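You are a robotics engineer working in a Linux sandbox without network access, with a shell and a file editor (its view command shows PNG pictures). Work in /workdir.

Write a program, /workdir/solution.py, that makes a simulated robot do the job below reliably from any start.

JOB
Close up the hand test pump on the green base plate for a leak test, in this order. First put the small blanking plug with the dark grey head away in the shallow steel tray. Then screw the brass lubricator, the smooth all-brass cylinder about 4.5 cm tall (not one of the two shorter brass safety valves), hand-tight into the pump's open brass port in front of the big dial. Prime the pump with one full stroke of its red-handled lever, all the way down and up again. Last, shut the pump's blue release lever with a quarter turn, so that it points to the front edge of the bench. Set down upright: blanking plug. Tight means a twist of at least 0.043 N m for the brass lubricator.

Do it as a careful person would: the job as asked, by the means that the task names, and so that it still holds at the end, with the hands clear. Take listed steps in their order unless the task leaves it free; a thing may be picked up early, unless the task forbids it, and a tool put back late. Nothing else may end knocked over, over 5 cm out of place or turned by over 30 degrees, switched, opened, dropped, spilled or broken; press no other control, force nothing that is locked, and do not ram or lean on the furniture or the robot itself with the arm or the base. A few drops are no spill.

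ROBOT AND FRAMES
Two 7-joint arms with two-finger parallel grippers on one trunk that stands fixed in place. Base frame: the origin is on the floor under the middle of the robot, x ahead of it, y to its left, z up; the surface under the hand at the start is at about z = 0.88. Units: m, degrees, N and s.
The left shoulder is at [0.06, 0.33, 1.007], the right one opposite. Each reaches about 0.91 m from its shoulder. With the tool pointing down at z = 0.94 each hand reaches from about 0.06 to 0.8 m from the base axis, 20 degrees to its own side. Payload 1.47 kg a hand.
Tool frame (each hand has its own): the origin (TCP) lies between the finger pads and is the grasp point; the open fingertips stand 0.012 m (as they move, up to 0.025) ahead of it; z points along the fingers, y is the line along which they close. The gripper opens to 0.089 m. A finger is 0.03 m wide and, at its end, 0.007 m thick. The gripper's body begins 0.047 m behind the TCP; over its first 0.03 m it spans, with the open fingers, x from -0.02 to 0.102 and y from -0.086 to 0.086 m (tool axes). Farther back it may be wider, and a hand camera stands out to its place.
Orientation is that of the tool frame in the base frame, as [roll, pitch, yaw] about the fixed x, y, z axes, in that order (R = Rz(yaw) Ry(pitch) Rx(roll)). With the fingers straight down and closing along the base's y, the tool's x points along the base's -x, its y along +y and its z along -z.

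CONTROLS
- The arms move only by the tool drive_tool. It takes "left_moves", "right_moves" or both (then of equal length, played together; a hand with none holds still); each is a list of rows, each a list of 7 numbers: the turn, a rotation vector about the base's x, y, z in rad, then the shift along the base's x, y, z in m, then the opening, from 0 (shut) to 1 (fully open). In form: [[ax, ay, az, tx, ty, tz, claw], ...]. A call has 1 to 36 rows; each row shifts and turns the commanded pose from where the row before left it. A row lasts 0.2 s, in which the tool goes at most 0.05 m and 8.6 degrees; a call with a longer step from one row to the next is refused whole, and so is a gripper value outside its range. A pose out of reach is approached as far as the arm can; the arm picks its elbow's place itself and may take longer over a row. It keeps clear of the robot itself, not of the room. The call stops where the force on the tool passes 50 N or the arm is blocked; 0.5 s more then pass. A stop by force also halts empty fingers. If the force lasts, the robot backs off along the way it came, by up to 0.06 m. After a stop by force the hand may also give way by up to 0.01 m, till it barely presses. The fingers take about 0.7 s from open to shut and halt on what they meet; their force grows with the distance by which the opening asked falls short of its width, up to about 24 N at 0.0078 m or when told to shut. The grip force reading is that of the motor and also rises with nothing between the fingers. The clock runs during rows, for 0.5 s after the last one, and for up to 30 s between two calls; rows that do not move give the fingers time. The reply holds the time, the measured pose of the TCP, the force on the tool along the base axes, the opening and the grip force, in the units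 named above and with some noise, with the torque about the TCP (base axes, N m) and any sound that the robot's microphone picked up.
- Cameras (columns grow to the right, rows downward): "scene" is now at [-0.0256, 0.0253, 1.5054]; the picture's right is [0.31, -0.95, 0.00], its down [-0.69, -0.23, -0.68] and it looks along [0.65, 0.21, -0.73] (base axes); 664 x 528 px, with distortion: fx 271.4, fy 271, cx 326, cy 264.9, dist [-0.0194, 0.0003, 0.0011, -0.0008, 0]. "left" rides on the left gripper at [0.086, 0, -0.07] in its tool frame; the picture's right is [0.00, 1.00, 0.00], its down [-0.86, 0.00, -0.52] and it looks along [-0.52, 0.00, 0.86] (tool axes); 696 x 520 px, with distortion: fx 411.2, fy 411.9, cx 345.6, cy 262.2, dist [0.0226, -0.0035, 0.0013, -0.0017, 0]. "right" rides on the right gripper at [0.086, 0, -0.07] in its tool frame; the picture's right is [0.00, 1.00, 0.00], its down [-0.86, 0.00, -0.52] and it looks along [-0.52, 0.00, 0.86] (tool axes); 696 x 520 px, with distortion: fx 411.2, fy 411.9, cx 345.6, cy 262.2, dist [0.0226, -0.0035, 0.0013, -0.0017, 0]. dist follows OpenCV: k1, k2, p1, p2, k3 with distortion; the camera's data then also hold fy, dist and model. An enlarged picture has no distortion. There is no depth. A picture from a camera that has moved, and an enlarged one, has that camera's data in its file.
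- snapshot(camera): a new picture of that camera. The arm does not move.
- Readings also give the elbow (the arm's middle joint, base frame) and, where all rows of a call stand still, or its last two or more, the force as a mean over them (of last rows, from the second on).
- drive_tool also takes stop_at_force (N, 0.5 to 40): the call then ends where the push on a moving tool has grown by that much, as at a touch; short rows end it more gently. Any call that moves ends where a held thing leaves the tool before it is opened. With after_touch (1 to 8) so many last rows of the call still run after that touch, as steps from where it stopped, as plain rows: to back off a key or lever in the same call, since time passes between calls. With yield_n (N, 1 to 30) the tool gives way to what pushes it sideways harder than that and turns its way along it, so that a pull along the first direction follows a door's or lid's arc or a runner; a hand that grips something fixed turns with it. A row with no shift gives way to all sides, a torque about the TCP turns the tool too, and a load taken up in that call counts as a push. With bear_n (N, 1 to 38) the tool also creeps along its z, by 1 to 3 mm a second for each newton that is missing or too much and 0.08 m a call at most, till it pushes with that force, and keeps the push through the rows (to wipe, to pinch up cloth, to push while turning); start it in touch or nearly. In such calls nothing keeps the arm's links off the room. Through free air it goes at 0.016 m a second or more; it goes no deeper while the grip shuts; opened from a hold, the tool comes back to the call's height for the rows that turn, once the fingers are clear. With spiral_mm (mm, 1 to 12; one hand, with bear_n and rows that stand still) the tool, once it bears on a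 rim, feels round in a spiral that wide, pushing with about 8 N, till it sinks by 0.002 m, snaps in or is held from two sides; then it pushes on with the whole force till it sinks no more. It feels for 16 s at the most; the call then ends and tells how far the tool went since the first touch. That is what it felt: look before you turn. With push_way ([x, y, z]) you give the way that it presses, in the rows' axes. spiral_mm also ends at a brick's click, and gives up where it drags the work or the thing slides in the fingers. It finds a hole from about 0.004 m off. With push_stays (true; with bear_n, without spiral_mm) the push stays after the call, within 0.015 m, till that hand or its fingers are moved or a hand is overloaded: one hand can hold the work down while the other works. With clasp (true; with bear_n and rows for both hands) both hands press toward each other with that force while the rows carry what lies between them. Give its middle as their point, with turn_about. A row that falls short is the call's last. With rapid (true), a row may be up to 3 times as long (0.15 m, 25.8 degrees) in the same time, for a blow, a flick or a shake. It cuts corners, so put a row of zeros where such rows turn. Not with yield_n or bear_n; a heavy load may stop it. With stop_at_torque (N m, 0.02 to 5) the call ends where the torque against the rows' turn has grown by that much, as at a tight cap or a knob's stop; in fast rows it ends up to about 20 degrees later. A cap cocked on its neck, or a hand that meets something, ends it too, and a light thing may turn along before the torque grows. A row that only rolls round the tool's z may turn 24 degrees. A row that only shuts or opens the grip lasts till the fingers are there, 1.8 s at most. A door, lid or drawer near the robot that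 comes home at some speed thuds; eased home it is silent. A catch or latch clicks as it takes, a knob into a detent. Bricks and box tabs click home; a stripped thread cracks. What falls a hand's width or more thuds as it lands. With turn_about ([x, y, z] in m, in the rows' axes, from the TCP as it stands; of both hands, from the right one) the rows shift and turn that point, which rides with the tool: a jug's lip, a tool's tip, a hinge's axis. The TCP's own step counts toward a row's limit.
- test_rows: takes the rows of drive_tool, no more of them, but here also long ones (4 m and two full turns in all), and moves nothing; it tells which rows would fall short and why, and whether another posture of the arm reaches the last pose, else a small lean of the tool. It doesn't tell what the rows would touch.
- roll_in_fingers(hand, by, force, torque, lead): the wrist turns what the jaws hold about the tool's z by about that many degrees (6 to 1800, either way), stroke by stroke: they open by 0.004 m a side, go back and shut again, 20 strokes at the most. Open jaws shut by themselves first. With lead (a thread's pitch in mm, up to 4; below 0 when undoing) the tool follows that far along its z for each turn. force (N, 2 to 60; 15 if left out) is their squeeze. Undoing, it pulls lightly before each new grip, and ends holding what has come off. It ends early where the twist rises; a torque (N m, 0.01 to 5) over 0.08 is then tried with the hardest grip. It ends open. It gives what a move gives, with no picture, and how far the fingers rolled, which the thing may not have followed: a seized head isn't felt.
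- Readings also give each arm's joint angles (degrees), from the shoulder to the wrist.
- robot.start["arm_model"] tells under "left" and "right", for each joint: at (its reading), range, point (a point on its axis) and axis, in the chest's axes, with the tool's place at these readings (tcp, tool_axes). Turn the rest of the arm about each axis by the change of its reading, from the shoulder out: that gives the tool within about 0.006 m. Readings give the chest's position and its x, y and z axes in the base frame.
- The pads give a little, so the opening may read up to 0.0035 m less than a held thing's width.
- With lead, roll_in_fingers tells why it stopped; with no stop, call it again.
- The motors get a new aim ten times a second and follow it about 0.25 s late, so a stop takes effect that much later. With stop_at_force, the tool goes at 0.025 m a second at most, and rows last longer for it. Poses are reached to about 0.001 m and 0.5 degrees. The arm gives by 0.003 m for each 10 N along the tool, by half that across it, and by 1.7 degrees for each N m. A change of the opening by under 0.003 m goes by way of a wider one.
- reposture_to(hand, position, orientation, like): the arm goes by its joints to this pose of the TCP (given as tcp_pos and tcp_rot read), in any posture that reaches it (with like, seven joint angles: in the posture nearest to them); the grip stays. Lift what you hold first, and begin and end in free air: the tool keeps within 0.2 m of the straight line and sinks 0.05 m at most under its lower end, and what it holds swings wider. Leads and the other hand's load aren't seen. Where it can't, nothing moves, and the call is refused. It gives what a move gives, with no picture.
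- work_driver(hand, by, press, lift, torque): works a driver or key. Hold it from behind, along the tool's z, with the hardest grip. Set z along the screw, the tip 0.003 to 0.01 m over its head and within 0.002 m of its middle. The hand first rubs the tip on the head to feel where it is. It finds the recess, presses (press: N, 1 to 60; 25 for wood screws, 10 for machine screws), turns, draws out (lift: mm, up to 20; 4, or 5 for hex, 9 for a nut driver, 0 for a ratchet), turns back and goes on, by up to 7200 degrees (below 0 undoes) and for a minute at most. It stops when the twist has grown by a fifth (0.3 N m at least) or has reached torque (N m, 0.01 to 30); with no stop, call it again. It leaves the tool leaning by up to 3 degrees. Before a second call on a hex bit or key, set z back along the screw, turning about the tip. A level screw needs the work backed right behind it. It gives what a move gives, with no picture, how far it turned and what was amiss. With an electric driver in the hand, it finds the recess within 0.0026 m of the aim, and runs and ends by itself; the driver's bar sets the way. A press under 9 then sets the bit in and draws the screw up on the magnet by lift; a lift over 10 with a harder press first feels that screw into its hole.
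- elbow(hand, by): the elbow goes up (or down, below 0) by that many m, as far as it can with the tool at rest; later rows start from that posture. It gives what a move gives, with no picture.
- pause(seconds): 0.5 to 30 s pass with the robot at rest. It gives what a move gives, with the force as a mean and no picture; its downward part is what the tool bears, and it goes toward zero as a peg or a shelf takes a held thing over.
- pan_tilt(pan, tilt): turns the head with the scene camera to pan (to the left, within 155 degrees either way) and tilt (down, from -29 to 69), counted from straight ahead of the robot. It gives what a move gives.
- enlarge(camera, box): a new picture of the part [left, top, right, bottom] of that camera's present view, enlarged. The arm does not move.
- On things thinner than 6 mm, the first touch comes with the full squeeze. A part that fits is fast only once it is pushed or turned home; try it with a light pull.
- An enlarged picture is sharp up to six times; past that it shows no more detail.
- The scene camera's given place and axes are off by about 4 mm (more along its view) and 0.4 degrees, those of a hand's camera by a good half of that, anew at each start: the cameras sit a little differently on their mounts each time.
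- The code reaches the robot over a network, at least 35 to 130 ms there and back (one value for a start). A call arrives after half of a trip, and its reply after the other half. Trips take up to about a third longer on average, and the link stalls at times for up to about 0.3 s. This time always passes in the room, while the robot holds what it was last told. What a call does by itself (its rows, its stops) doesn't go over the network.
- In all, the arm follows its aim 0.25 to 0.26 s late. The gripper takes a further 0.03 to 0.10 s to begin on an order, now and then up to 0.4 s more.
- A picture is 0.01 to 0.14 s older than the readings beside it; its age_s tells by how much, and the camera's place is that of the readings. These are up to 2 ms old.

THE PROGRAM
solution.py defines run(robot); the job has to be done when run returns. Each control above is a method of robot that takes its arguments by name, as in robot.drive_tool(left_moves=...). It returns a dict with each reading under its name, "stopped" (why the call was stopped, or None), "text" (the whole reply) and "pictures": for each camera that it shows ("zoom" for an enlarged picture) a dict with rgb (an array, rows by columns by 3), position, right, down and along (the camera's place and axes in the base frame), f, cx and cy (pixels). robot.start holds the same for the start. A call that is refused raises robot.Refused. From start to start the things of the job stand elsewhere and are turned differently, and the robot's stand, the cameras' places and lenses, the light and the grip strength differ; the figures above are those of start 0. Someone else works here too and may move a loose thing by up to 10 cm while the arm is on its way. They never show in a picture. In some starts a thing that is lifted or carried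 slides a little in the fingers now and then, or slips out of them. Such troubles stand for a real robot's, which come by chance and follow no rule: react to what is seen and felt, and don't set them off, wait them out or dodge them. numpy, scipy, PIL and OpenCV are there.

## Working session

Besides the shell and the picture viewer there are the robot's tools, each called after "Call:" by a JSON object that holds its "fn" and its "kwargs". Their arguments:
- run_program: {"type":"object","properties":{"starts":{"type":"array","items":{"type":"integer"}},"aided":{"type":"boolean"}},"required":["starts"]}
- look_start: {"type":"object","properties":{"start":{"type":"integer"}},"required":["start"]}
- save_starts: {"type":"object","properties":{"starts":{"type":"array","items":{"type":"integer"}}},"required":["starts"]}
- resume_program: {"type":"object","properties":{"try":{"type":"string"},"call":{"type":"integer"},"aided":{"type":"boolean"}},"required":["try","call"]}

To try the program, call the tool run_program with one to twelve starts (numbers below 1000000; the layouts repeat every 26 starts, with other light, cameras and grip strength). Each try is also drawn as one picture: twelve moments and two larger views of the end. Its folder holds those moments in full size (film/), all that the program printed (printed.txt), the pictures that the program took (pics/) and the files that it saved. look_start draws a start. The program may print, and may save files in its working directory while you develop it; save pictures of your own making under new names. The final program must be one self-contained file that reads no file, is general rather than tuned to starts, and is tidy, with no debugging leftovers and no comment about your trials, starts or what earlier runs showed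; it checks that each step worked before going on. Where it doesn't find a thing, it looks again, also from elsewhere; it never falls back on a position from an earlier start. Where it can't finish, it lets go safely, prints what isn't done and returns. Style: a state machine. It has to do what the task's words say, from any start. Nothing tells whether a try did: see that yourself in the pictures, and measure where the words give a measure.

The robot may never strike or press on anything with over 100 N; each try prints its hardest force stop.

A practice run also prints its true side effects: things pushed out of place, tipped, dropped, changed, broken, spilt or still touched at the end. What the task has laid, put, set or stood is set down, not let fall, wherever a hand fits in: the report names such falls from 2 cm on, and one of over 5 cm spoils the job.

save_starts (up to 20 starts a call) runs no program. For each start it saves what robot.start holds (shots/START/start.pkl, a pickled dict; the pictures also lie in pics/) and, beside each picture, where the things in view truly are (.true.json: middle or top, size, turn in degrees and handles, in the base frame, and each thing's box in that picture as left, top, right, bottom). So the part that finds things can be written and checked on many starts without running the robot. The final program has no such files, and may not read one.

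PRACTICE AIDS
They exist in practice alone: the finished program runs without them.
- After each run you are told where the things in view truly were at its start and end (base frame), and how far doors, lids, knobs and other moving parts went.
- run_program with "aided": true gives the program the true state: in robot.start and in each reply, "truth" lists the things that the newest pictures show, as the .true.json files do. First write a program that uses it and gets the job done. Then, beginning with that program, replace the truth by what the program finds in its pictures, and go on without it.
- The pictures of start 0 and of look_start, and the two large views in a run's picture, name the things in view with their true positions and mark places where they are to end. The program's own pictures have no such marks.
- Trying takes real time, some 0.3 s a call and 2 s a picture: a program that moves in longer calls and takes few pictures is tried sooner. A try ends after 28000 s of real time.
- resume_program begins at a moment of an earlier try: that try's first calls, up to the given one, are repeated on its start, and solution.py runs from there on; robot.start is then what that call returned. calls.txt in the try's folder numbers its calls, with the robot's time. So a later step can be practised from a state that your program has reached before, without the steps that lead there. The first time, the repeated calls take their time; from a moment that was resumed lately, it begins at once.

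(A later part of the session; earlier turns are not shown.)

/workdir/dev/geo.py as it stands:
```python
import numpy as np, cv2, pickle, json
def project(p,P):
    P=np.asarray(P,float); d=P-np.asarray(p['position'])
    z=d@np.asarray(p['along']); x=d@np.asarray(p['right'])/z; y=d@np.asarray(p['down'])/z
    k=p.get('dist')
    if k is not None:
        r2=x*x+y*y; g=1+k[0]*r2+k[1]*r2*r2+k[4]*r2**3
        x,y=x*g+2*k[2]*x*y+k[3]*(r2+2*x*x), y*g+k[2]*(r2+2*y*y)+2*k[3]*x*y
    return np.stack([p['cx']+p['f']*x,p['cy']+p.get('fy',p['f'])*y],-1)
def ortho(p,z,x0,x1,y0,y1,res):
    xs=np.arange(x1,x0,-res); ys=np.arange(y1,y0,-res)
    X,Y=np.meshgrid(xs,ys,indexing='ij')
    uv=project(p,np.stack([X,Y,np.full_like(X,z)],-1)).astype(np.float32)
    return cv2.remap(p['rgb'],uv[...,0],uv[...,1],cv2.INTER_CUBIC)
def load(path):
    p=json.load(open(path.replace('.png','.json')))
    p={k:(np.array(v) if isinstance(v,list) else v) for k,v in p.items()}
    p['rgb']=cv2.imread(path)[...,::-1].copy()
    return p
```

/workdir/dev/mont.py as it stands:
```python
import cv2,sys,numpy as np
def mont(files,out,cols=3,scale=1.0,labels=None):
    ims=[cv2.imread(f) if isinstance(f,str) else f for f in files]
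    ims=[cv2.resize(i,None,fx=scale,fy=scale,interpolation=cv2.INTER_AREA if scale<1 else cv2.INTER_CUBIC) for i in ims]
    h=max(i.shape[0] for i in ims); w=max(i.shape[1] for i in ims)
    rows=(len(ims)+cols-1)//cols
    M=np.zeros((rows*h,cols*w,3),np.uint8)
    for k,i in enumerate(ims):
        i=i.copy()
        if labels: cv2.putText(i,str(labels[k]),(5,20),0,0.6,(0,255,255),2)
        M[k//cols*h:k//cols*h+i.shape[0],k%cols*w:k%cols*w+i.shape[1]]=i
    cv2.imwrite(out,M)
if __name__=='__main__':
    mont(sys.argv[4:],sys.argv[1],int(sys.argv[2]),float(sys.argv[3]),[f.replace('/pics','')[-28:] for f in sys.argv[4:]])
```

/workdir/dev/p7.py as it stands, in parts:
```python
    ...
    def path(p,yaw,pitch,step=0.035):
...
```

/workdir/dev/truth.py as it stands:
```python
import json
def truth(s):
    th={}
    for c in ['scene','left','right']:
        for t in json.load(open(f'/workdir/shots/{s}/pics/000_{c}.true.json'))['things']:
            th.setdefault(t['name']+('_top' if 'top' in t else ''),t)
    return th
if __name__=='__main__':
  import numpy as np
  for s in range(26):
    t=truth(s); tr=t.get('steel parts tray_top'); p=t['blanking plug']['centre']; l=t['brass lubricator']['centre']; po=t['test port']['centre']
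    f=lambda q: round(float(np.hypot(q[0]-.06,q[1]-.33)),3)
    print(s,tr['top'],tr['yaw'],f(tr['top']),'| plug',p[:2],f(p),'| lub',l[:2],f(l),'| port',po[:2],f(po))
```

View /workdir/view/m1.png

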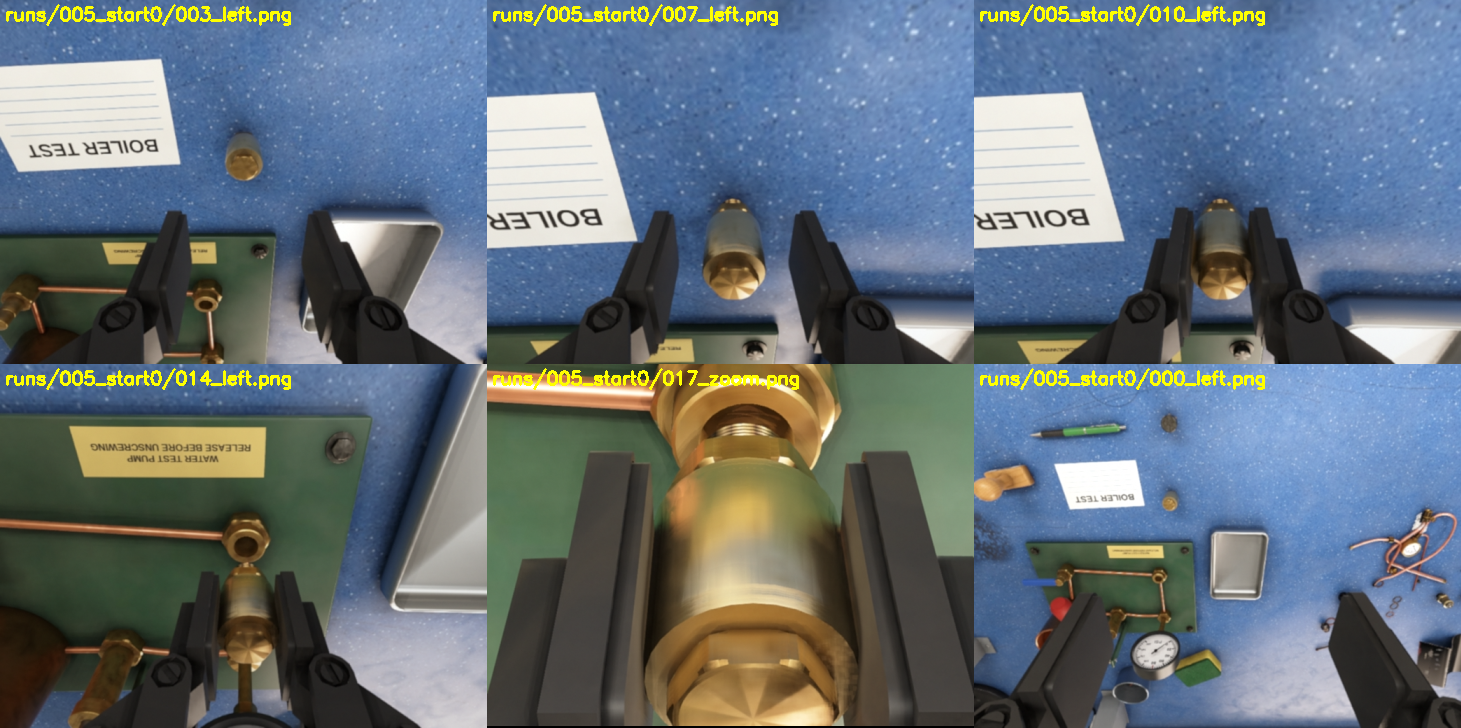

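```bash
cd /workdir; ls runs/005_start0/pics | head -12; python3 - <<'E'
import pickle,numpy as np,json
s=pickle.load(open('shots/0/start.pkl','rb'))
np.set_printoptions(precision=3,suppress=True)
for h in ('left','right'):
    m=s['arm_model'][h]
    print(h,{k:(v if k!='joints' else '') for k,v in m.items()} if isinstance(m,dict) else '')
    for j in m.get('joints',[]): print(j)
import sys; sys.path.insert(0,'dev')
from truth import truth
t=truth(0)
for k,v in t.items(): print(k,{a:b for a,b in v.items() if a not in('name','box')})
E
```

```text
000_left.json
000_left.png
000_right.json
000_right.png
000_scene.json
000_scene.png
003_left.json
003_left.png
007_left.json
007_left.png
010_left.json
010_left.png
left {'at': [45.02, -15.73, -11.87, 81.36, -3.5, 114.01, -147.85], 'range': [[-175.0, 175.0], [-116.0, 118.0], [-175.0, 175.0], [-3.0, 181.0], [-175.0, 175.0], [-95.0, 178.0], [-175.0, 175.0]], 'point': [[0.06, 0.33, 0.0], [0.06, 0.33, 0.0], [0.0039, 0.3862, 0.282], [0.0465, 0.3588, 0.296], [0.2872, 0.213, 0.506], [0.2872, 0.213, 0.506], [0.3515, 0.1726, 0.409]], 'axis': [[0.0, 0.0, -1.0], [0.7074, 0.7069, 0.0], [0.1916, -0.1917, -0.9626], [0.5523, 0.8318, -0.0557], [-0.7733, 0.4863, -0.4068], [0.5323, 0.8466, 0.0], [0.0, 0.0, 1.0]], 'slides': [False, False, False, False, False, False, False], 'tcp': [0.3515, 0.1726, 0.2592], 'tool_axes': [[-1.0, 0.0002, 0.0], [0.0002, 1.0, 0.0], [0.0, 0.0, -1.0]]}
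right {'at': [40.51, -16.28, 1.29, 82.31, 0.4, 113.98, -138.07], 'range': [[-175.0, 175.0], [-116.0, 118.0], [-175.0, 175.0], [-3.0, 181.0], [-175.0, 175.0], [-95.0, 178.0], [-175.0, 175.0]], 'point': [[0.06, -0.33, 0.0], [0.06, -0.33, 0.0], [-0.0025, -0.3834, 0.2812], [0.0351, -0.3497, 0.296], [0.2442, -0.1613, 0.5059], [0.2442, -0.1613, 0.5059], [0.3007, -0.1106, 0.4089]], 'axis': [[0.0, 0.0, 1.0], [-0.6496, 0.7603, 0.0], [-0.2132, -0.1821, 0.9599], [-0.6659, 0.7461, -0.0063], [0.68, 0.6103, 0.4063], [-0.668, 0.7442, 0.0], [-0.0001, -0.0001, -1.0]], 'slides': [False, False, False, False, False, False, False], 'tcp': [0.3007, -0.1106, 0.2591], 'tool_axes': [[-1.0, 0.0003, 0.0001], [0.0003, 1.0, -0.0001], [-0.0001, -0.0001, -1.0]]}
blanking plug {'centre': [0.328, 0.107, 0.895], 'size': [0.022, 0.022, 0.031], 'yaw': -176.0, 'tilt': 0, 'foot_top_z': [0.88, 0.911]}
steel parts tray_top {'top': [0.576, 0.212, 0.883], 'size': [0.084, 0.132], 'yaw': -91.0}
test port {'centre': [0.595, 0.065, 0.898], 'size': [0.03, 0.026, 0.02], 'yaw': -90.0, 'tilt': 0, 'foot_top_z': [0.888, 0.908]}
pump lever {'centre': [0.584, -0.03, 1.033], 'handles': [[0.555, -0.03, 1.043]], 'moves': 'turns', 'axis': [0.0, -1.0, 0.0], 'pivot': [0.729, -0.03, 0.98], 'now': -0.0, 'shut_open': [0.0, 30.0]}
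release lever {'centre': [0.585, -0.131, 0.929], 'handles': [[0.585, -0.147, 0.93]], 'moves': 'turns', 'axis': [0.0, 0.0, 1.0], 'pivot': [0.585, -0.105, 0.922], 'now': 90.0, 'shut_open': [0.0, 90.0]}
rubber stamp {'centre': [0.411, -0.15, 0.919], 'size': [0.062, 0.032, 0.078], 'yaw': -80.0, 'tilt': 0, 'foot_top_z': [0.88, 0.958], 'handles': [[0.411, -0.15, 0.941]]}
brass lubricator {'centre': [0.441, 0.1, 0.902], 'size': [0.024, 0.024, 0.045], 'yaw': -90.0, 'tilt': 0, 'foot_top_z': [0.88, 0.925]}
pen {'centre': [0.341, -0.03, 0.885], 'size': [0.142, 0.012, 0.01], 'yaw': -85.0, 'tilt': 0, 'foot_top_z': [0.88, 0.89]}
index card {'centre': [0.426, -0.015, 0.88], 'size': [0.127, 0.076, 0.0], 'yaw': -87.0, 'tilt': 0, 'foot_top_z': [0.88, 0.88]}
polishing mop {'centre': [0.48, -0.39, 0.985], 'moves': 'turns', 'axis': [0.0, -1.0, 0.0], 'pivot': [0.48, -0.39, 0.985], 'now': 0.0, 'shut_open': [0.0, 360.0]}
steel parts tray {'centre': [0.576, 0.212, 0.891], 'size': [0.15, 0.1, 0.022], 'yaw': -1.0, 'tilt': 0, 'foot_top_z': [0.88, 0.902]}
```

```bash
cd /workdir; cat > dev/p8.py <<'E'
import numpy as np, cv2, time, json
from scipy.spatial.transform import Rotation as Rot
def down(yaw=0.0,pitch=0.0):
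    return Rot.from_euler('ZYX',[yaw,pitch,0],degrees=True)*Rot.from_euler('xyz',[180,0,180],degrees=True)
SH=np.array([0.06,0.33])
def az(p): return np.degrees(np.arctan2(p[1]-SH[1],p[0]-SH[0]))
def run(robot):
    S={'o':robot.start,'g':1.0,'n':0}; state={}; log=[]
    def call(name,**k):
        o=getattr(robot,name)(**k); S['n']+=1
        if 'left_tcp_pos' in o: S['o']=o
        for t in o.get('truth',[]): state[t['name']+('_top' if 'top' in t else '')]=t
        return o
    for t in robot.start['truth']: state[t['name']+('_top' if 'top' in t else '')]=t
    pos=lambda: np.array(S['o']['left_tcp_pos'])
    rot=lambda: Rot.from_euler('xyz',S['o']['left_tcp_rot'],degrees=True)
    def T(n): return np.array(state[n]['centre'])
    def go(p,yaw,pitch=0,step=0.04,fine=False):
        p=np.array(p,float); p0=pos(); R0=rot(); x=R0.apply([0,1,0]); y0=np.degrees(np.arctan2(-x[0],x[1])); t0=np.degrees(np.arcsin(R0.apply([1,0,0])[2]))
        g=S['o']['left_joint angles'][6]+180+az(p0); y0+=360*round((g-y0)/360)
        a0,a1=az(p0),az(p); r0=np.linalg.norm(p0[:2]-SH); r1=np.linalg.norm(p[:2]-SH)
        n=int(np.ceil(max(1,np.hypot(np.hypot(r1-r0,max(r0,r1)*np.radians(a1-a0)),p[2]-p0[2])/step,np.hypot(yaw-y0,pitch-t0)/7.5)))
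        rows=[]; pp,RR=p0,R0
        for i in range(1,n+1):
            f=i/n; a=np.radians(a0+(a1-a0)*f); r=r0+(r1-r0)*f
            q=np.array([SH[0]+r*np.cos(a),SH[1]+r*np.sin(a),p0[2]+(p[2]-p0[2])*f]); R=down(y0+(yaw-y0)*f,t0+(pitch-t0)*f)
            rows.append([*map(float,(R*RR.inv()).as_rotvec()),*map(float,q-pp),S['g']]); pp,RR=q,R
        for i in range(0,n,36):
            o=call('drive_tool',left_moves=rows[i:i+36])
            if o['stopped']: break
        e=[np.round((pos()-p)*1000,1).tolist()]
        if fine:
            for i in range(3):
                d=p-pos(); w=(down(yaw,pitch)*rot().inv()).as_rotvec()
                call('drive_tool',left_moves=[[*map(float,w),*map(float,d),S['g']]])
                e.append(np.round((pos()-p)*1000,1).tolist()+[round(float(np.degrees((down(yaw,pitch)*rot().inv()).magnitude())),2)])
        log.append(dict(go=p.tolist(),yaw=yaw,err=e,J=S['o']['left_joint angles'],stop=o['stopped']))
    def keep(o,tag,cam):
        p=o['pictures'][cam]
        log.append(dict(tag=tag,call=S['n'],cam=cam,tcp=S['o']['left_tcp_pos'],rot=S['o']['left_tcp_rot'],gap=S['o']['left_finger_gap'],truth=json.loads(json.dumps(state))))
        return p
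    def snap(tag,cam='left'): return keep(call('snapshot',camera=cam),tag,cam)
    def zoom(tag,P,half,cam='left'):
        if cam=='left':
            R=rot(); c=pos()+R.apply([0.086,0,-0.07]); d=np.array(P)-c
            z=d@R.apply([-0.5166,0,0.8563]); u=346+411*(d@R.apply([0,1,0]))/z; v=262+411*(d@R.apply([-0.8563,0,-0.5166]))/z; w=half*411/z; W,H=696,520
        u=np.clip(u,w,W-w); v=np.clip(v,w*.75,H-w*.75)
        return keep(call('enlarge',camera=cam,box=[int(u-w),int(v-w*.75),int(u+w),int(v+w*.75)]),tag,'zoom')
    call('drive_tool',right_moves=[[0,0,0,*map(float,(np.array([0.3,-0.33,1.25])-robot.start['right_tcp_pos'])/8),1.0]]*8)
    go([0.27,0.42,1.22],45,10); snap('survey')
    call('pan_tilt',pan=12,tilt=55); snap('scene','scene')
    keep(call('enlarge',camera='scene',box=[200,130,460,336]),'scenezoom','zoom')
    go([0.27,0.15,1.22],0,10); snap('survey')
    go([0.52,0.15,1.2],0,0); snap('survey')
    go([0.45,0.25,1.15],90,0); snap('survey')
    po=T('test port')
    go([po[0]-0.02,po[1],1.08],0); zoom('port',po+[0,0,.01],0.04)
    go([po[0],po[1],1.09],90); zoom('port',po+[0,0,.01],0.04)
    tr=T('steel parts tray'); p=np.array([min(tr[0],0.68),tr[1],1.08]); go(p,max(az(p)+20,0)); snap('tray')
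    for name,dz in (('blanking plug',0.04),('brass lubricator',0.043)):
        S['g']=0.5
        for i in range(4):
            c=T(name); yaw=max(az(c)+20,0)
            go([c[0],c[1],0.99],yaw,fine=(i==0)); call('pause',seconds=1.5)
            if np.linalg.norm(T(name)-c)>0.002: continue
            snap('hover '+name); zoom('hoverzoom '+name,c,0.05)
            go([c[0],c[1],0.88+dz],yaw,0,0.015)
            if np.linalg.norm(T(name)-c)>0.002:
                go([*pos()[:2],0.99],yaw); continue
            zoom('around '+name,c,0.04)
            call('drive_tool',left_moves=[[0]*6+[g] for g in (0.33,0.3,0.26,0.2,0,0)]); S['g']=0
            go([c[0],c[1],0.965],yaw,0,0.015); zoom('held '+name,c+[0,0,0.045],0.04)
            go([c[0],c[1],0.95],yaw,22,0.015)
            S['g']=0.5; call('drive_tool',left_moves=[[0]*6+[0.5]]*2)
            go([c[0],c[1],0.99],yaw); call('pause',seconds=2)
            c=T(name); yaw=max(az(c)+20,0); go([c[0],c[1],0.99],yaw); zoom('fallen '+name,T(name),0.05)
            go([c[0],c[1],1.05],yaw)
            break
    S['g']=1.0
    go([0.3,0.3,1.2],20,10); snap('survey2')
    json.dump(log,open('log.json','w'))
E
cp dev/p8.py solution.py
```

```text
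(no output)
```

Call:
{"fn": "run_program", "kwargs": {"starts": [0,3,6], "aided": true}}

```text
start 0: the program ran to its end; ended at 65 s after 58 calls; force stops 0; side effects: blank plug tipped; lubricator tipped; blanking plug was let fall 3 cm into its place; picture: runs/010_start0/film.png
truly, at the start (base frame, m): blanking plug middle [0.328, 0.107, 0.895], turned -176.0 degrees; steel parts tray top [0.576, 0.212, 0.883], turned -91.0 degrees; test port middle [0.595, 0.065, 0.898], turned -90.0 degrees; pump lever middle [0.584, -0.03, 1.033], turned to -0.0 degrees (shut 0.0, open 30.0); release lever middle [0.585, -0.131, 0.929], turned to 90.0 degrees (shut 0.0, open 90.0); rubber stamp middle [0.411, -0.15, 0.919], turned -80.0 degrees; brass lubricator middle [0.441, 0.1, 0.902], turned -90.0 degrees; pen middle [0.341, -0.03, 0.885], turned -85.0 degrees; index card middle [0.426, -0.015, 0.88], turned -87.0 degrees; polishing mop middle [0.48, -0.39, 0.985], turned to 0.0 degrees (shut 0.0, open 360.0); steel parts tray middle [0.576, 0.212, 0.891], turned -1.0 degrees
truly, at the end (base frame, m): blanking plug middle [0.376, 0.111, 0.895], turned -2.0 degrees; steel parts tray top [0.576, 0.212, 0.883], turned -91.0 degrees; test port middle [0.595, 0.065, 0.898], turned -90.0 degrees; pump lever middle [0.584, -0.03, 1.033], turned to -0.0 degrees (shut 0.0, open 30.0); release lever middle [0.585, -0.131, 0.929], turned to 90.0 degrees (shut 0.0, open 90.0); polishing mop middle [0.48, -0.39, 0.985], turned to 0.0 degrees (shut 0.0, open 360.0); polisher switch middle [0.412, -0.383, 0.908], turned to 0.0 degrees (shut 0.0, open 50.0); ink pad middle [0.29, -0.425, 0.888], turned -90.0 degrees; rubber stamp middle [0.411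, -0.15, 0.919], turned -80.0 degrees; brass lubricator middle [0.518, 0.104, 0.895], turned -85.0 degrees; steel parts tray middle [0.576, 0.212, 0.891], turned -1.0 degrees; union nut on the bent pipe middle [0.525, 0.486, 0.885], turned -90.0 degrees; union nut on the gauge pipe middle [0.484, 0.544, 0.886], turned -89.0 degrees
truly, parts that move: pump lever turns from 0 (shut) to 30 (open) degrees: -0 at the start, -0 to -0 on the way, -0 at the end; release lever turns from 0 (shut) to 90 (open) degrees: 90 at the start, 90 to 90 on the way, 90 at the end; polishing mop turns from 0 (shut) to 360 (open) degrees: 0 at the start, 0 to 0 on the way, 0 at the end; polisher switch turns from 0 (shut) to 50 (open) degrees: 0 at the start, 0 to 0 on the way, 0 at the end; gauge needle turns from 0 (shut) to 272 (open) degrees: -0 at the start, -0 to -0 on the way, -0 at the end; pump ram slides from -1 (shut) to 20 (open) mm: 0 at the start, 0 to 0 on the way, 0 at the end; blowdown spindle turns from 0 (shut) to 720 (open) degrees: 0 at the start, 0 to 0 on the way, 0 at the end; valve lever turns from 0 (shut) to 60 (open) degrees: -0 at the start, -0 to -0 on the way, -0 at the end

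start 3: the program ran to its end; ended at 72 s after 58 calls; force stops 0; side effects: lubricator tipped; picture: runs/010_start3/film.png
truly, at the start (base frame, m): blanking plug middle [0.182, 0.433, 0.895], turned 52.0 degrees; steel parts tray top [0.48, 0.174, 0.883], turned -124.0 degrees; test port middle [0.545, 0.015, 0.898], turned -90.0 degrees; pump lever middle [0.534, -0.08, 1.033], turned to -0.0 degrees (shut 0.0, open 30.0); release lever middle [0.535, -0.181, 0.929], turned to 90.0 degrees (shut 0.0, open 90.0); rubber stamp middle [0.32, -0.083, 0.919], turned -80.0 degrees; brass lubricator middle [0.35, 0.167, 0.902], turned -90.0 degrees; pen middle [0.25, 0.037, 0.885], turned -85.0 degrees; index card middle [0.335, 0.052, 0.88], turned -87.0 degrees
truly, at the end (base frame, m): blanking plug middle [0.182, 0.433, 0.895], turned 52.0 degrees; steel parts tray top [0.48, 0.174, 0.883], turned -124.0 degrees; test port middle [0.545, 0.015, 0.898], turned -90.0 degrees; pump lever middle [0.534, -0.08, 1.033], turned to -0.0 degrees (shut 0.0, open 30.0); release lever middle [0.535, -0.181, 0.929], turned to 90.0 degrees (shut 0.0, open 90.0); polishing mop middle [0.43, -0.44, 0.985], turned to 0.0 degrees (shut 0.0, open 360.0); polisher switch middle [0.362, -0.433, 0.908], turned to 0.0 degrees (shut 0.0, open 50.0); steel parts tray middle [0.48, 0.174, 0.891], turned -34.0 degrees; union nut on the bent pipe middle [0.475, 0.436, 0.885], turned -90.0 degrees; union nut on the gauge pipe middle [0.434, 0.494, 0.886], turned -89.0 degrees; ink pad middle [0.24, -0.475, 0.888], turned -90.0 degrees; brass lubricator middle [0.355, 0.044, 0.892], turned 85.0 degrees; bent copper pipe middle [0.51, 0.417, 0.887], turned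 -90.0 degrees; index card middle [0.335, 0.052, 0.88], turned -87.0 degrees; pressure gauge middle [0.502, 0.483, 0.89], turned -89.0 degrees; pen middle [0.25, 0.037, 0.885], turned -85.0 degrees
truly, parts that move: pump lever turns from 0 (shut) to 30 (open) degrees: -0 at the start, -0 to -0 on the way, -0 at the end; release lever turns from 0 (shut) to 90 (open) degrees: 90 at the start, 90 to 90 on the way, 90 at the end; polishing mop turns from 0 (shut) to 360 (open) degrees: 0 at the start, 0 to 0 on the way, 0 at the end; polisher switch turns from 0 (shut) to 50 (open) degrees: 0 at the start, 0 to 0 on the way, 0 at the end; gauge needle turns from 0 (shut) to 272 (open) degrees: -0 at the start, -0 to -0 on the way, -0 at the end; pump ram slides from -1 (shut) to 20 (open) mm: 0 at the start, 0 to 0 on the way, 0 at the end; valve lever turns from 0 (shut) to 60 (open) degrees: -0 at the start, -0 to -0 on the way, -0 at the end

start 6: the program ran to its end; ended at 70 s after 58 calls; force stops 0; side effects: blank plug tipped; lubricator tipped; picture: runs/010_start6/film.png
truly, at the start (base frame, m): blanking plug middle [0.394, 0.108, 0.895], turned 61.0 degrees; steel parts tray top [0.272, 0.251, 0.883], turned -20.0 degrees; test port middle [0.545, 0.015, 0.898], turned -90.0 degrees; pump lever middle [0.534, -0.08, 1.033], turned to -0.0 degrees (shut 0.0, open 30.0); release lever middle [0.535, -0.181, 0.929], turned to 90.0 degrees (shut 0.0, open 90.0); brass lubricator middle [0.35, 0.096, 0.902], turned -90.0 degrees; rubber stamp middle [0.32, -0.154, 0.919], turned -80.0 degrees; index card middle [0.335, -0.019, 0.88], turned -87.0 degrees; pen middle [0.25, -0.034, 0.885], turned -85.0 degrees; steel parts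 tray middle [0.272, 0.251, 0.891], turned 70.0 degrees; gauge needle middle [0.64, 0.023, 0.984], turned to -0.0 degrees (shut 0.0, open 272.0)
truly, at the end (base frame, m): blanking plug middle [0.38, -0.007, 0.891], turned -108.0 degrees; steel parts tray top [0.272, 0.251, 0.883], turned -20.0 degrees; test port middle [0.545, 0.015, 0.898], turned -90.0 degrees; pump lever middle [0.534, -0.08, 1.033], turned to -0.0 degrees (shut 0.0, open 30.0); release lever middle [0.535, -0.181, 0.929], turned to 90.0 degrees (shut 0.0, open 90.0); polishing mop middle [0.43, -0.44, 0.985], turned to 0.0 degrees (shut 0.0, open 360.0); steel parts tray middle [0.272, 0.251, 0.891], turned 70.0 degrees; brass lubricator middle [0.334, 0.126, 0.892], turned -166.0 degrees; polisher switch middle [0.362, -0.433, 0.908], turned to 0.0 degrees (shut 0.0, open 50.0); union nut on the bent pipe middle [0.475, 0.436, 0.885], turned -90.0 degrees; rubber stamp middle [0.32, -0.154, 0.919], turned -80.0 degrees; union nut on the gauge pipe middle [0.434, 0.494, 0.886], turned -89.0 degrees; ink pad middle [0.24, -0.475, 0.888], turned -90.0 degrees; bent copper pipe middle [0.51, 0.417, 0.887], turned -90.0 degrees; pressure gauge middle [0.502, 0.483, 0.89], turned -89.0 degrees; thick copper pipe middle [0.494, 0.505, 0.887], turned -90.0 degrees
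truly, parts that move: pump lever turns from 0 (shut) to 30 (open) degrees: -0 at the start, -0 to -0 on the way, -0 at the end; release lever turns from 0 (shut) to 90 (open) degrees: 90 at the start, 90 to 90 on the way, 90 at the end; gauge needle turns from 0 (shut) to 272 (open) degrees: -0 at the start, -0 to -0 on the way, -0 at the end; polishing mop turns from 0 (shut) to 360 (open) degrees: 0 at the start, 0 to 0 on the way, 0 at the end; polisher switch turns from 0 (shut) to 50 (open) degrees: 0 at the start, 0 to 0 on the way, 0 at the end; pump ram slides from -1 (shut) to 20 (open) mm: 0 at the start, 0 to 0 on the way, 0 at the end; valve lever turns from 0 (shut) to 60 (open) degrees: -0 at the start, -0 to -0 on the way, -0 at the end
```

```bash
cd /workdir; ls runs/010_start0 ; ls runs/010_start0/pics/*.png | xargs -n1 basename | tr '\n' ' '; python3 - <<'E'
import json
for s in (0,3,6):
    L=json.load(open(f'runs/010_start{s}/log.json'))
    for l in L:
        if 'go' in l and len(l['err'])>1: print(s,l['err'])
    print([ (l['call'],l['tag']) for l in L if 'tag' in l][:3])
E
python3 dev/mont.py view/m1.png 4 0.56 $(ls runs/010_start0/pics/*.png | tail -n +4 | head -20)
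```

```text
calls.txt
film
film.png
log.json
pics
printed.txt
solution.py
000_left.png 000_right.png 000_scene.png 003_left.png 006_scene.png 007_zoom.png 009_left.png 011_left.png 014_left.png 016_zoom.png 019_zoom.png 021_left.png 028_left.png 029_zoom.png 032_zoom.png 035_zoom.png 042_zoom.png 051_left.png 052_zoom.png 054_zoom.png 058_zoom.png 065_zoom.png 069_left.png 0 [[0.1, 1.5, 0.3], [0.0, 0.0, 0.1, 0.45], [0.9, 0.4, 0.2, 0.1], [0.1, -1.0, 0.1, 0.22]]
0 [[1.0, 0.8, 0.6], [-1.0, 0.0, -0.9, 0.1], [0.1, -0.1, 0.3, 0.14], [0.0, -0.2, 0.2, 0.14]]
[(3, 'survey'), (5, 'scene'), (6, 'scenezoom')]
3 [[0.6, -1.3, 0.3], [0.2, -0.6, -0.2, 0.47], [-0.6, -0.9, 0.0, 0.56], [0.1, 0.7, -0.1, 0.39]]
3 [[-2.2, 0.0, -0.3], [0.5, 0.5, -0.5, 0.24], [0.2, -0.4, 2.1, 0.49], [0.2, -0.1, -0.9, 0.46]]
[(3, 'survey'), (5, 'scene'), (6, 'scenezoom')]
6 [[-0.6, -1.7, -0.3], [-0.1, -0.6, 0.6, 0.5], [-0.4, 0.3, -0.8, 0.25], [-0.4, 0.7, 0.6, 0.25]]
6 [[-0.6, 0.2, -0.3], [0.5, 0.3, 0.9, 0.17], [-0.4, -1.0, -0.6, 0.17], [0.4, 0.4, 0.8, 0.46]]
[(3, 'survey'), (5, 'scene'), (6, 'scenezoom')]
```

View /workdir/view/m1.png

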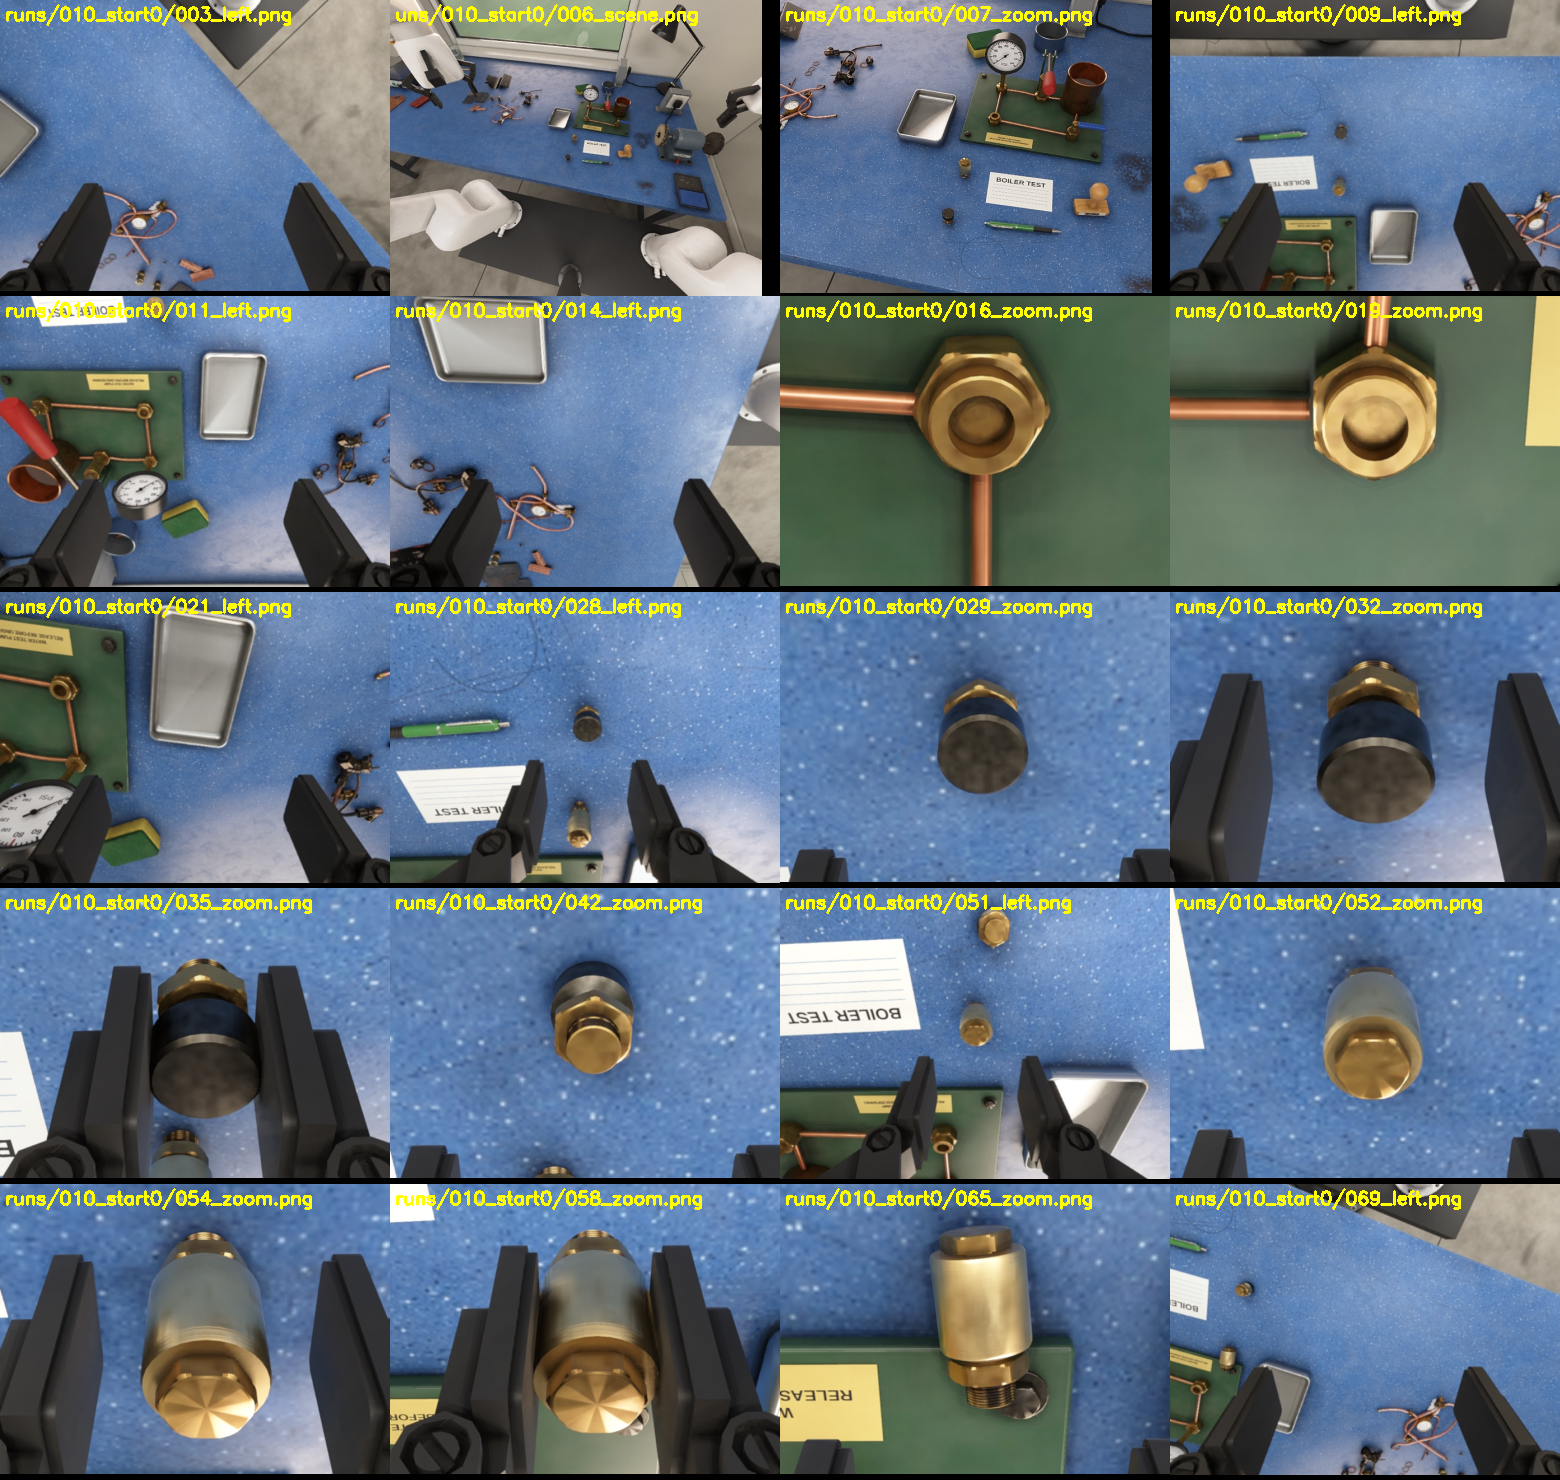

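```bash
cd /workdir; python3 dev/mont.py view/m1.png 4 0.58 runs/010_start3/pics/00[36]_*.png runs/010_start3/pics/007*.png runs/010_start6/pics/007*.png $(ls runs/010_start3/pics/*.png | tail -n 11 | sed -n '1p;3p;5p;9p')  $(ls runs/010_start6/pics/*.png | tail -n 11 | sed -n '2p;4p;5p;10p'); python3 - <<'E'
import sys; sys.path.insert(0,'dev')
from geo import *; from truth import truth
for s in range(26):
    po=np.array(truth(s)['test port']['centre']); out=[]
    for c in ('scene','left','right'):
        p=load(f'shots/{s}/pics/000_{c}.png'); a=p['rgb'].reshape(-1,3).astype(float)
        m=(a[:,2]>1.5*a[:,0])&(a[:,2]>70); 
        out.append(np.median(a[m],0).astype(int).tolist())
    print(s,out)
E
```

```text
0 [[65, 91, 130], [101, 137, 187], [91, 125, 174]]
1 [[61, 92, 140], [84, 119, 183], [78, 115, 166]]
2 [[72, 101, 147], [80, 112, 157], [94, 131, 188]]
3 [[76, 112, 163], [82, 113, 158], [79, 112, 158]]
4 [[59, 89, 130], [78, 114, 163], [85, 124, 181]]
5 [[76, 104, 146], [85, 116, 162], [86, 118, 165]]
6 [[65, 97, 142], [73, 107, 152], [71, 103, 149]]
7 [[64, 90, 126], [85, 114, 158], [83, 109, 151]]
8 [[75, 113, 162], [95, 134, 186], [99, 140, 198]]
9 [[73, 108, 156], [89, 124, 176], [73, 102, 143]]
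10 [[58, 88, 129], [91, 122, 177], [76, 109, 155]]
11 [[56, 91, 139], [74, 109, 156], [67, 101, 147]]
12 [[68, 96, 139], [77, 108, 156], [97, 139, 203]]
13 [[64, 94, 135], [90, 124, 170], [75, 105, 149]]
14 [[59, 83, 121], [75, 105, 147], [73, 106, 150]]
15 [[72, 106, 153], [71, 97, 136], [73, 99, 137]]
16 [[48, 79, 129], [66, 104, 161], [63, 95, 144]]
17 [[65, 98, 144], [76, 110, 155], [84, 113, 157]]
18 [[73, 102, 145], [79, 108, 149], [77, 107, 146]]
19 [[70, 97, 140], [79, 109, 151], [74, 101, 140]]
20 [[59, 87, 133], [87, 116, 167], [79, 112, 164]]
21 [[67, 97, 138], [89, 117, 163], [71, 97, 137]]
22 [[65, 97, 143], [83, 119, 173], [77, 114, 172]]
23 [[57, 81, 117], [69, 96, 137], [82, 112, 160]]
24 [[61, 88, 127], [73, 106, 158], [72, 108, 156]]
25 [[59, 89, 131], [67, 94, 136], [86, 122, 171]]
```

View /workdir/view/m1.png

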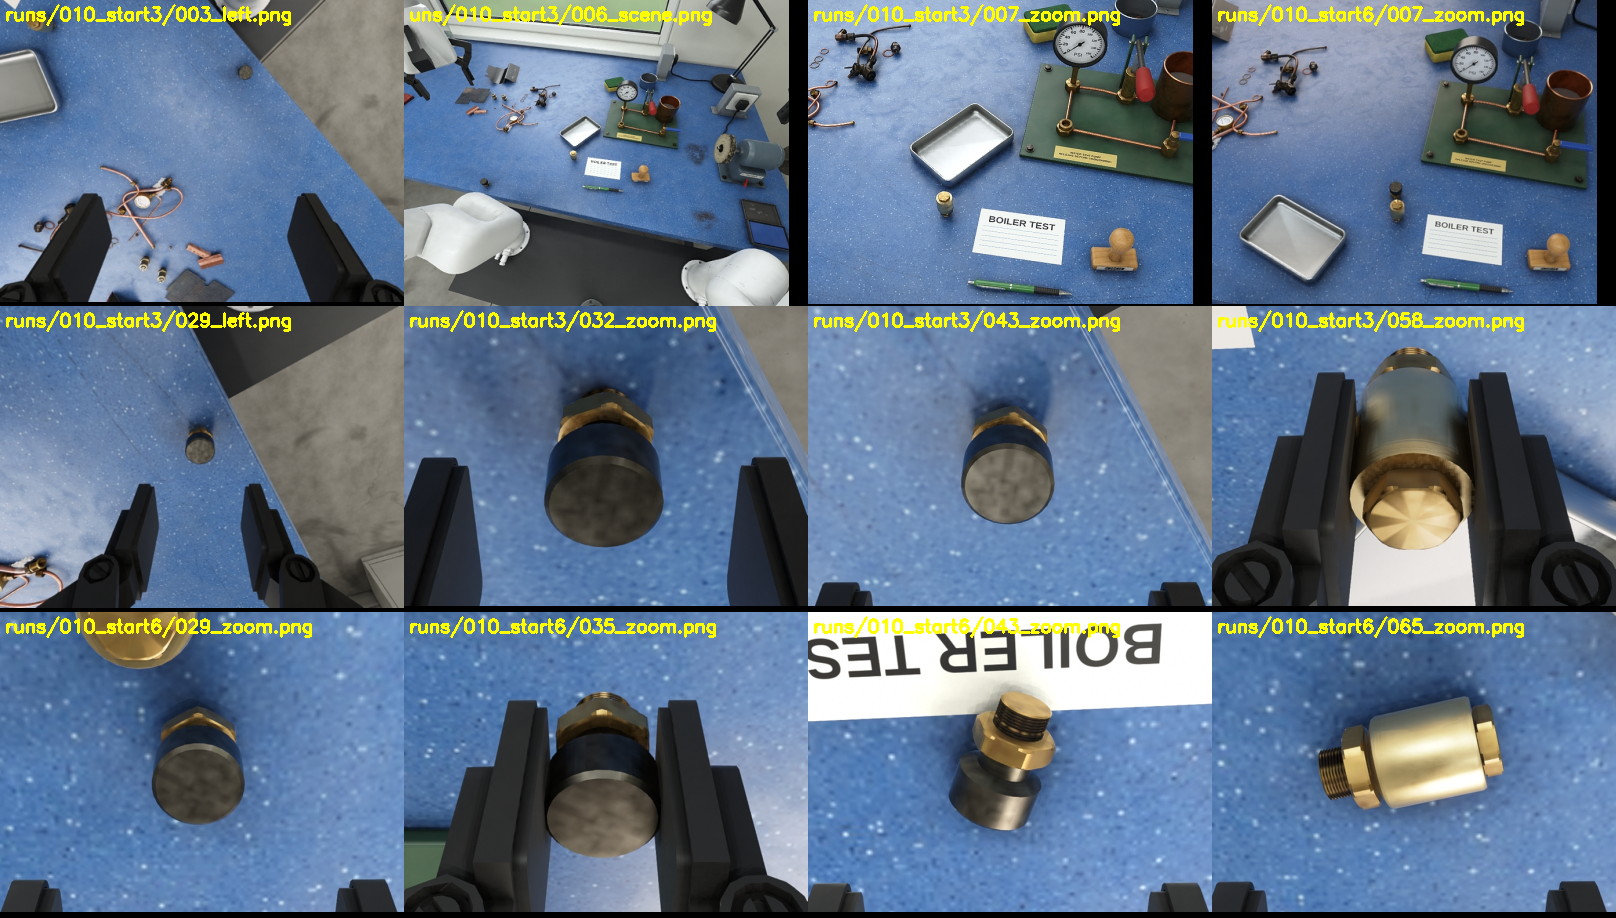

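```bash
mkdir -p /workdir/src; cd /workdir; cat > src/a_head.py <<'E'
"""Close up the hand test pump for a leak test.

The left hand stands the blanking plug in the tray and screws the lubricator
into the port; the right hand works the pump lever and shuts the release lever.
Everything is found in the robot's own pictures. `Job` is the state machine.
Lengths are in metres, angles in degrees, all in the robot's base frame.
"""
from dataclasses import dataclass

import cv2
import numpy as np
from scipy.ndimage import map_coordinates
from scipy.optimize import least_squares, minimize
from scipy.spatial.transform import Rotation

MM = 0.001
UP = np.array([0.0, 0.0, 1.0])
BENCH_Z = 0.88


def unit(vector):
    return np.asarray(vector, float) / np.linalg.norm(vector)


def heading(degrees):
    """The level unit vector that points this many degrees left of straight ahead."""
    return np.array([np.cos(np.radians(degrees)), np.sin(np.radians(degrees)), 0.0])


def bearing(vector):
    return float(np.degrees(np.arctan2(vector[1], vector[0])))


def at_height(point, z):
    return np.array([point[0], point[1], z])


def apart(a, b):
    """Distance between two points as seen from above."""
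    return float(np.hypot(a[0] - b[0], a[1] - b[1]))


def ramp(value, low, high):
    return np.clip((value - low) / (high - low), 0.0, 1.0)


E
cat > src/b_view.py <<'E'
# --------------------------------------------------------------------------- pictures

class View:
    """A picture with its camera; `mount` corrects the camera's place and axes."""

    def __init__(self, picture, mount=(0.0,) * 6):
        self.picture = picture
        self.rgb = np.asarray(picture["rgb"], np.float32)
        axes = np.array([picture[name] for name in ("right", "down", "along")], float)
        self.eye = np.array(picture["position"], float) + np.asarray(mount[:3]) @ axes
        self.axes = Rotation.from_rotvec(mount[3:]).as_matrix() @ axes
        self.focal = np.array([picture["f"], picture.get("fy", picture["f"])], float)
        self.centre = np.array([picture["cx"], picture["cy"]], float)
        self.dist = picture.get("dist")

    def pixels(self, points):
        local = (np.asarray(points, float) - self.eye) @ self.axes.T
        depth = np.maximum(local[..., 2], 1e-3)
        x, y = np.clip(local[..., 0] / depth, -2, 2), np.clip(local[..., 1] / depth, -2, 2)
        if self.dist is not None:
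            k1, k2, p1, p2, k3 = self.dist
            r2 = x * x + y * y
            gain = 1 + r2 * (k1 + r2 * (k2 + r2 * k3))
            x, y = (x * gain + 2 * p1 * x * y + p2 * (r2 + 2 * x * x),
                    y * gain + 2 * p2 * x * y + p1 * (r2 + 2 * y * y))
        return np.stack([x, y], -1) * self.focal + self.centre

    def on_level(self, pixels, z):
        """Where the rays through these pixels meet the level plane at height z."""
        flat = (np.asarray(pixels, float).reshape(-1, 2) - self.centre) / self.focal
        if self.dist is not None:
            flat = cv2.undistortPoints(flat[:, None], np.eye(3), np.array(self.dist, float))[:, 0]
        rays = np.column_stack([flat, np.ones(len(flat))]) @ self.axes
        return self.eye + rays * ((z - self.eye[2]) / np.minimum(rays[:, 2], -1e-3))[:, None]

    def shows(self, points, margin=0):
        where = self.pixels(points)
        return ((where >= margin) & (where < np.array(self.rgb.shape[1::-1]) - 1 - margin)).all(-1)

    def pixel_size(self, point):
        return float((np.asarray(point) - self.eye) @ self.axes[2] / self.focal[0])

    def top_view(self, middle, half, step):
        """The level plane through `middle` as a picture with rows along x and columns along y.

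        Returns the picture, the mask of what the camera saw, and each pixel's place.
        """
        offsets = np.arange(-half, half + step / 2, step)
        places = middle + np.stack(np.meshgrid(offsets, offsets, [0.0], indexing="ij"), -1)[:, :, 0]
        where = self.pixels(places).astype(np.float32)
        source = blur(self.rgb, 0.4 * step / abs(self.pixel_size(middle)))
        image = cv2.remap(source, where[..., 0], where[..., 1], cv2.INTER_LINEAR,
                          borderMode=cv2.BORDER_REPLICATE)
        return image, self.shows(places), places


def blur(image, sigma):
    return cv2.GaussianBlur(image, (0, 0), max(sigma, 0.3))


def sample(image, pixels):
    return map_coordinates(image, [pixels[..., 1], pixels[..., 0]], order=1, mode="constant")


def warmth(rgb):
    """Above zero for brass and copper, near zero for grey, well below for the blue bench."""
    return (rgb[..., 0] - rgb[..., 2]) / (rgb[..., 0] + rgb[..., 2] + 20)


def bench_like(rgb):
    return ramp(-warmth(rgb), 0.08, 0.18) * ramp(rgb[..., 2], 55, 85)


def fit_mount(pictures):
    """How a hand camera sits on its mount, from its pictures of one patch of speckled bench."""
    views = [View(picture) for picture in pictures]
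    middle = views[0].on_level(views[0].centre * [1, 0.6], BENCH_Z)[0]
    step, patch, slack = 0.6 * MM, 20, 14
    tops = [view.top_view(middle, 0.16, step) for view in views]
    speckle = [blur(top[0][..., 0], 0.8) - blur(top[0][..., 0], 4) for top in tops]
    usable = [cv2.blur(bench_like(top[0]) * top[1], (2 * patch, 2 * patch)) > 0.9 for top in tops]
    spots = range(patch + slack, len(speckle[0]) - patch - slack, 30)
    matches = []
    for first, second in [(a, b) for a in range(len(views)) for b in range(a)]:
        here, there = [], []
        for row, col in [(r, c) for r in spots for c in spots]:
            if not (usable[first][row, col] and usable[second][row, col]):
                continue
            piece, field = (speckle[k][row - half:row + half + 1, col - half:col + half + 1]
                            for k, half in ((first, patch), (second, patch + slack)))
            likeness = cv2.matchTemplate(field, piece, cv2.TM_CCOEFF_NORMED)
            r, c = np.unravel_index(likeness.argmax(), likeness.shape)
            if likeness[r, c] < 0.5 or min(r, c) == 0 or max(r, c) == 2 * slack:
                continue
            shift = [k - slack + (line[0] - line[2]) / (2 * (line[0] - 2 * line[1] + line[2]) - 1e-9)
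                     for k, line in ((r, likeness[r - 1:r + 2, c]), (c, likeness[r, c - 1:c + 2]))]
            here.append(tops[first][2][row, col])
            there.append(here[-1] + step * np.array([*shift, 0]))
        if here:
            matches.append((first, second, views[first].pixels(here), views[second].pixels(there)))
    if sum(len(match[2]) for match in matches) < 15:
        return None
    lenses = [{**picture, "rgb": np.zeros((1, 1, 3))} for picture in pictures]
    spread = np.array([2 * MM] * 3 + [np.radians(0.2)] * 3)

    def misfit(scaled):
        moved = [View(lens, scaled * spread) for lens in lenses]
        gaps = [(moved[a].on_level(here, BENCH_Z) - moved[b].on_level(there, BENCH_Z))[:, :2].ravel()
                for a, b, here, there in matches]
        return np.concatenate([np.concatenate(gaps) / (0.3 * MM), scaled])

    return least_squares(misfit, np.zeros(6), loss="soft_l1").x * spread


E
cat > dev/ds.py <<'E'
import json,glob,numpy as np,cv2,sys,os
def loadpic(path):
    p=json.load(open(path.replace('.png','.json'))); p['rgb']=cv2.imread(path)[...,::-1].copy(); return p
def dataset(run):
    L=[l for l in json.load(open(run+'/log.json')) if 'tag' in l]
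    F=sorted(glob.glob(run+'/pics/*.png'))[3:]
    assert len(L)==len(F),(len(L),len(F))
    for l,f in zip(L,F): l['file']=f
    return L
def lib():
    import types
    src=''.join(open(f).read() for f in sorted(glob.glob('/workdir/src/*.py')))
    open('/workdir/dev/_lib.py','w').write(src)
    sys.path.insert(0,'/workdir/dev')
    import _lib; return _lib
E
cat > dev/t_cal.py <<'E'
from ds import *
S=lib(); np.set_printoptions(precision=2,suppress=True)
import time
for run in sorted(glob.glob('/workdir/runs/010_*')):
    L=dataset(run); sv=[loadpic(l['file']) for l in L if l['tag'] in('survey','survey2','tray')]
    for sel in ([3,0,1,2,4,5],[3,0,1],[3,2,4],[3,5]):
        t=time.time(); m=S.fit_mount([sv[i] for i in sel])
        print(run[-8:],sel,None if m is None else (m[:3]*1000,np.degrees(m[3:])),round(time.time()-t,1))
E
cd dev; python3 t_cal.py
```

```text
0_start0 [3, 0, 1, 2, 4, 5] (array([-3.14,  1.73,  0.19]), array([ 0.05, -0.36, -0.17])) 2.7
0_start0 [3, 0, 1] (array([-2.63,  1.26, -0.4 ]), array([ 0.07, -0.25, -0.24])) 0.9
0_start0 [3, 2, 4] (array([-2.75,  0.94,  0.56]), array([ 0.17, -0.38,  0.01])) 0.6
0_start0 [3, 5] (array([-3.33,  1.75,  1.4 ]), array([ 0.11, -0.38,  0.17])) 0.5
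0_start3 [3, 0, 1, 2, 4, 5] (array([-0.05, -0.25, -1.65]), array([ 0.03, -0.15, -0.05])) 2.4
0_start3 [3, 0, 1] (array([ 0.61, -0.1 , -1.9 ]), array([-0.  , -0.08, -0.09])) 0.7
0_start3 [3, 2, 4] (array([ 0.94,  0.02, -1.12]), array([-0.05,  0.18, -0.34])) 0.6
0_start3 [3, 5] (array([-0.84, -0.04, -3.44]), array([-0.02, -0.19,  0.08])) 0.4
0_start6 [3, 0, 1, 2, 4, 5] (array([ 1.48,  0.69, -3.1 ]), array([ 0.01, -0.01, -0.05])) 2.3
0_start6 [3, 0, 1] (array([ 1.9 ,  0.76, -3.21]), array([-0.01,  0.04, -0.07])) 0.6
0_start6 [3, 2, 4] (array([ 1.24,  0.84, -2.94]), array([-0.01, -0.04, -0.06])) 0.5
0_start6 [3, 5] (array([2.26, 1.66, 4.49]), array([-0.06, -0.08,  0.05])) 0.3
```

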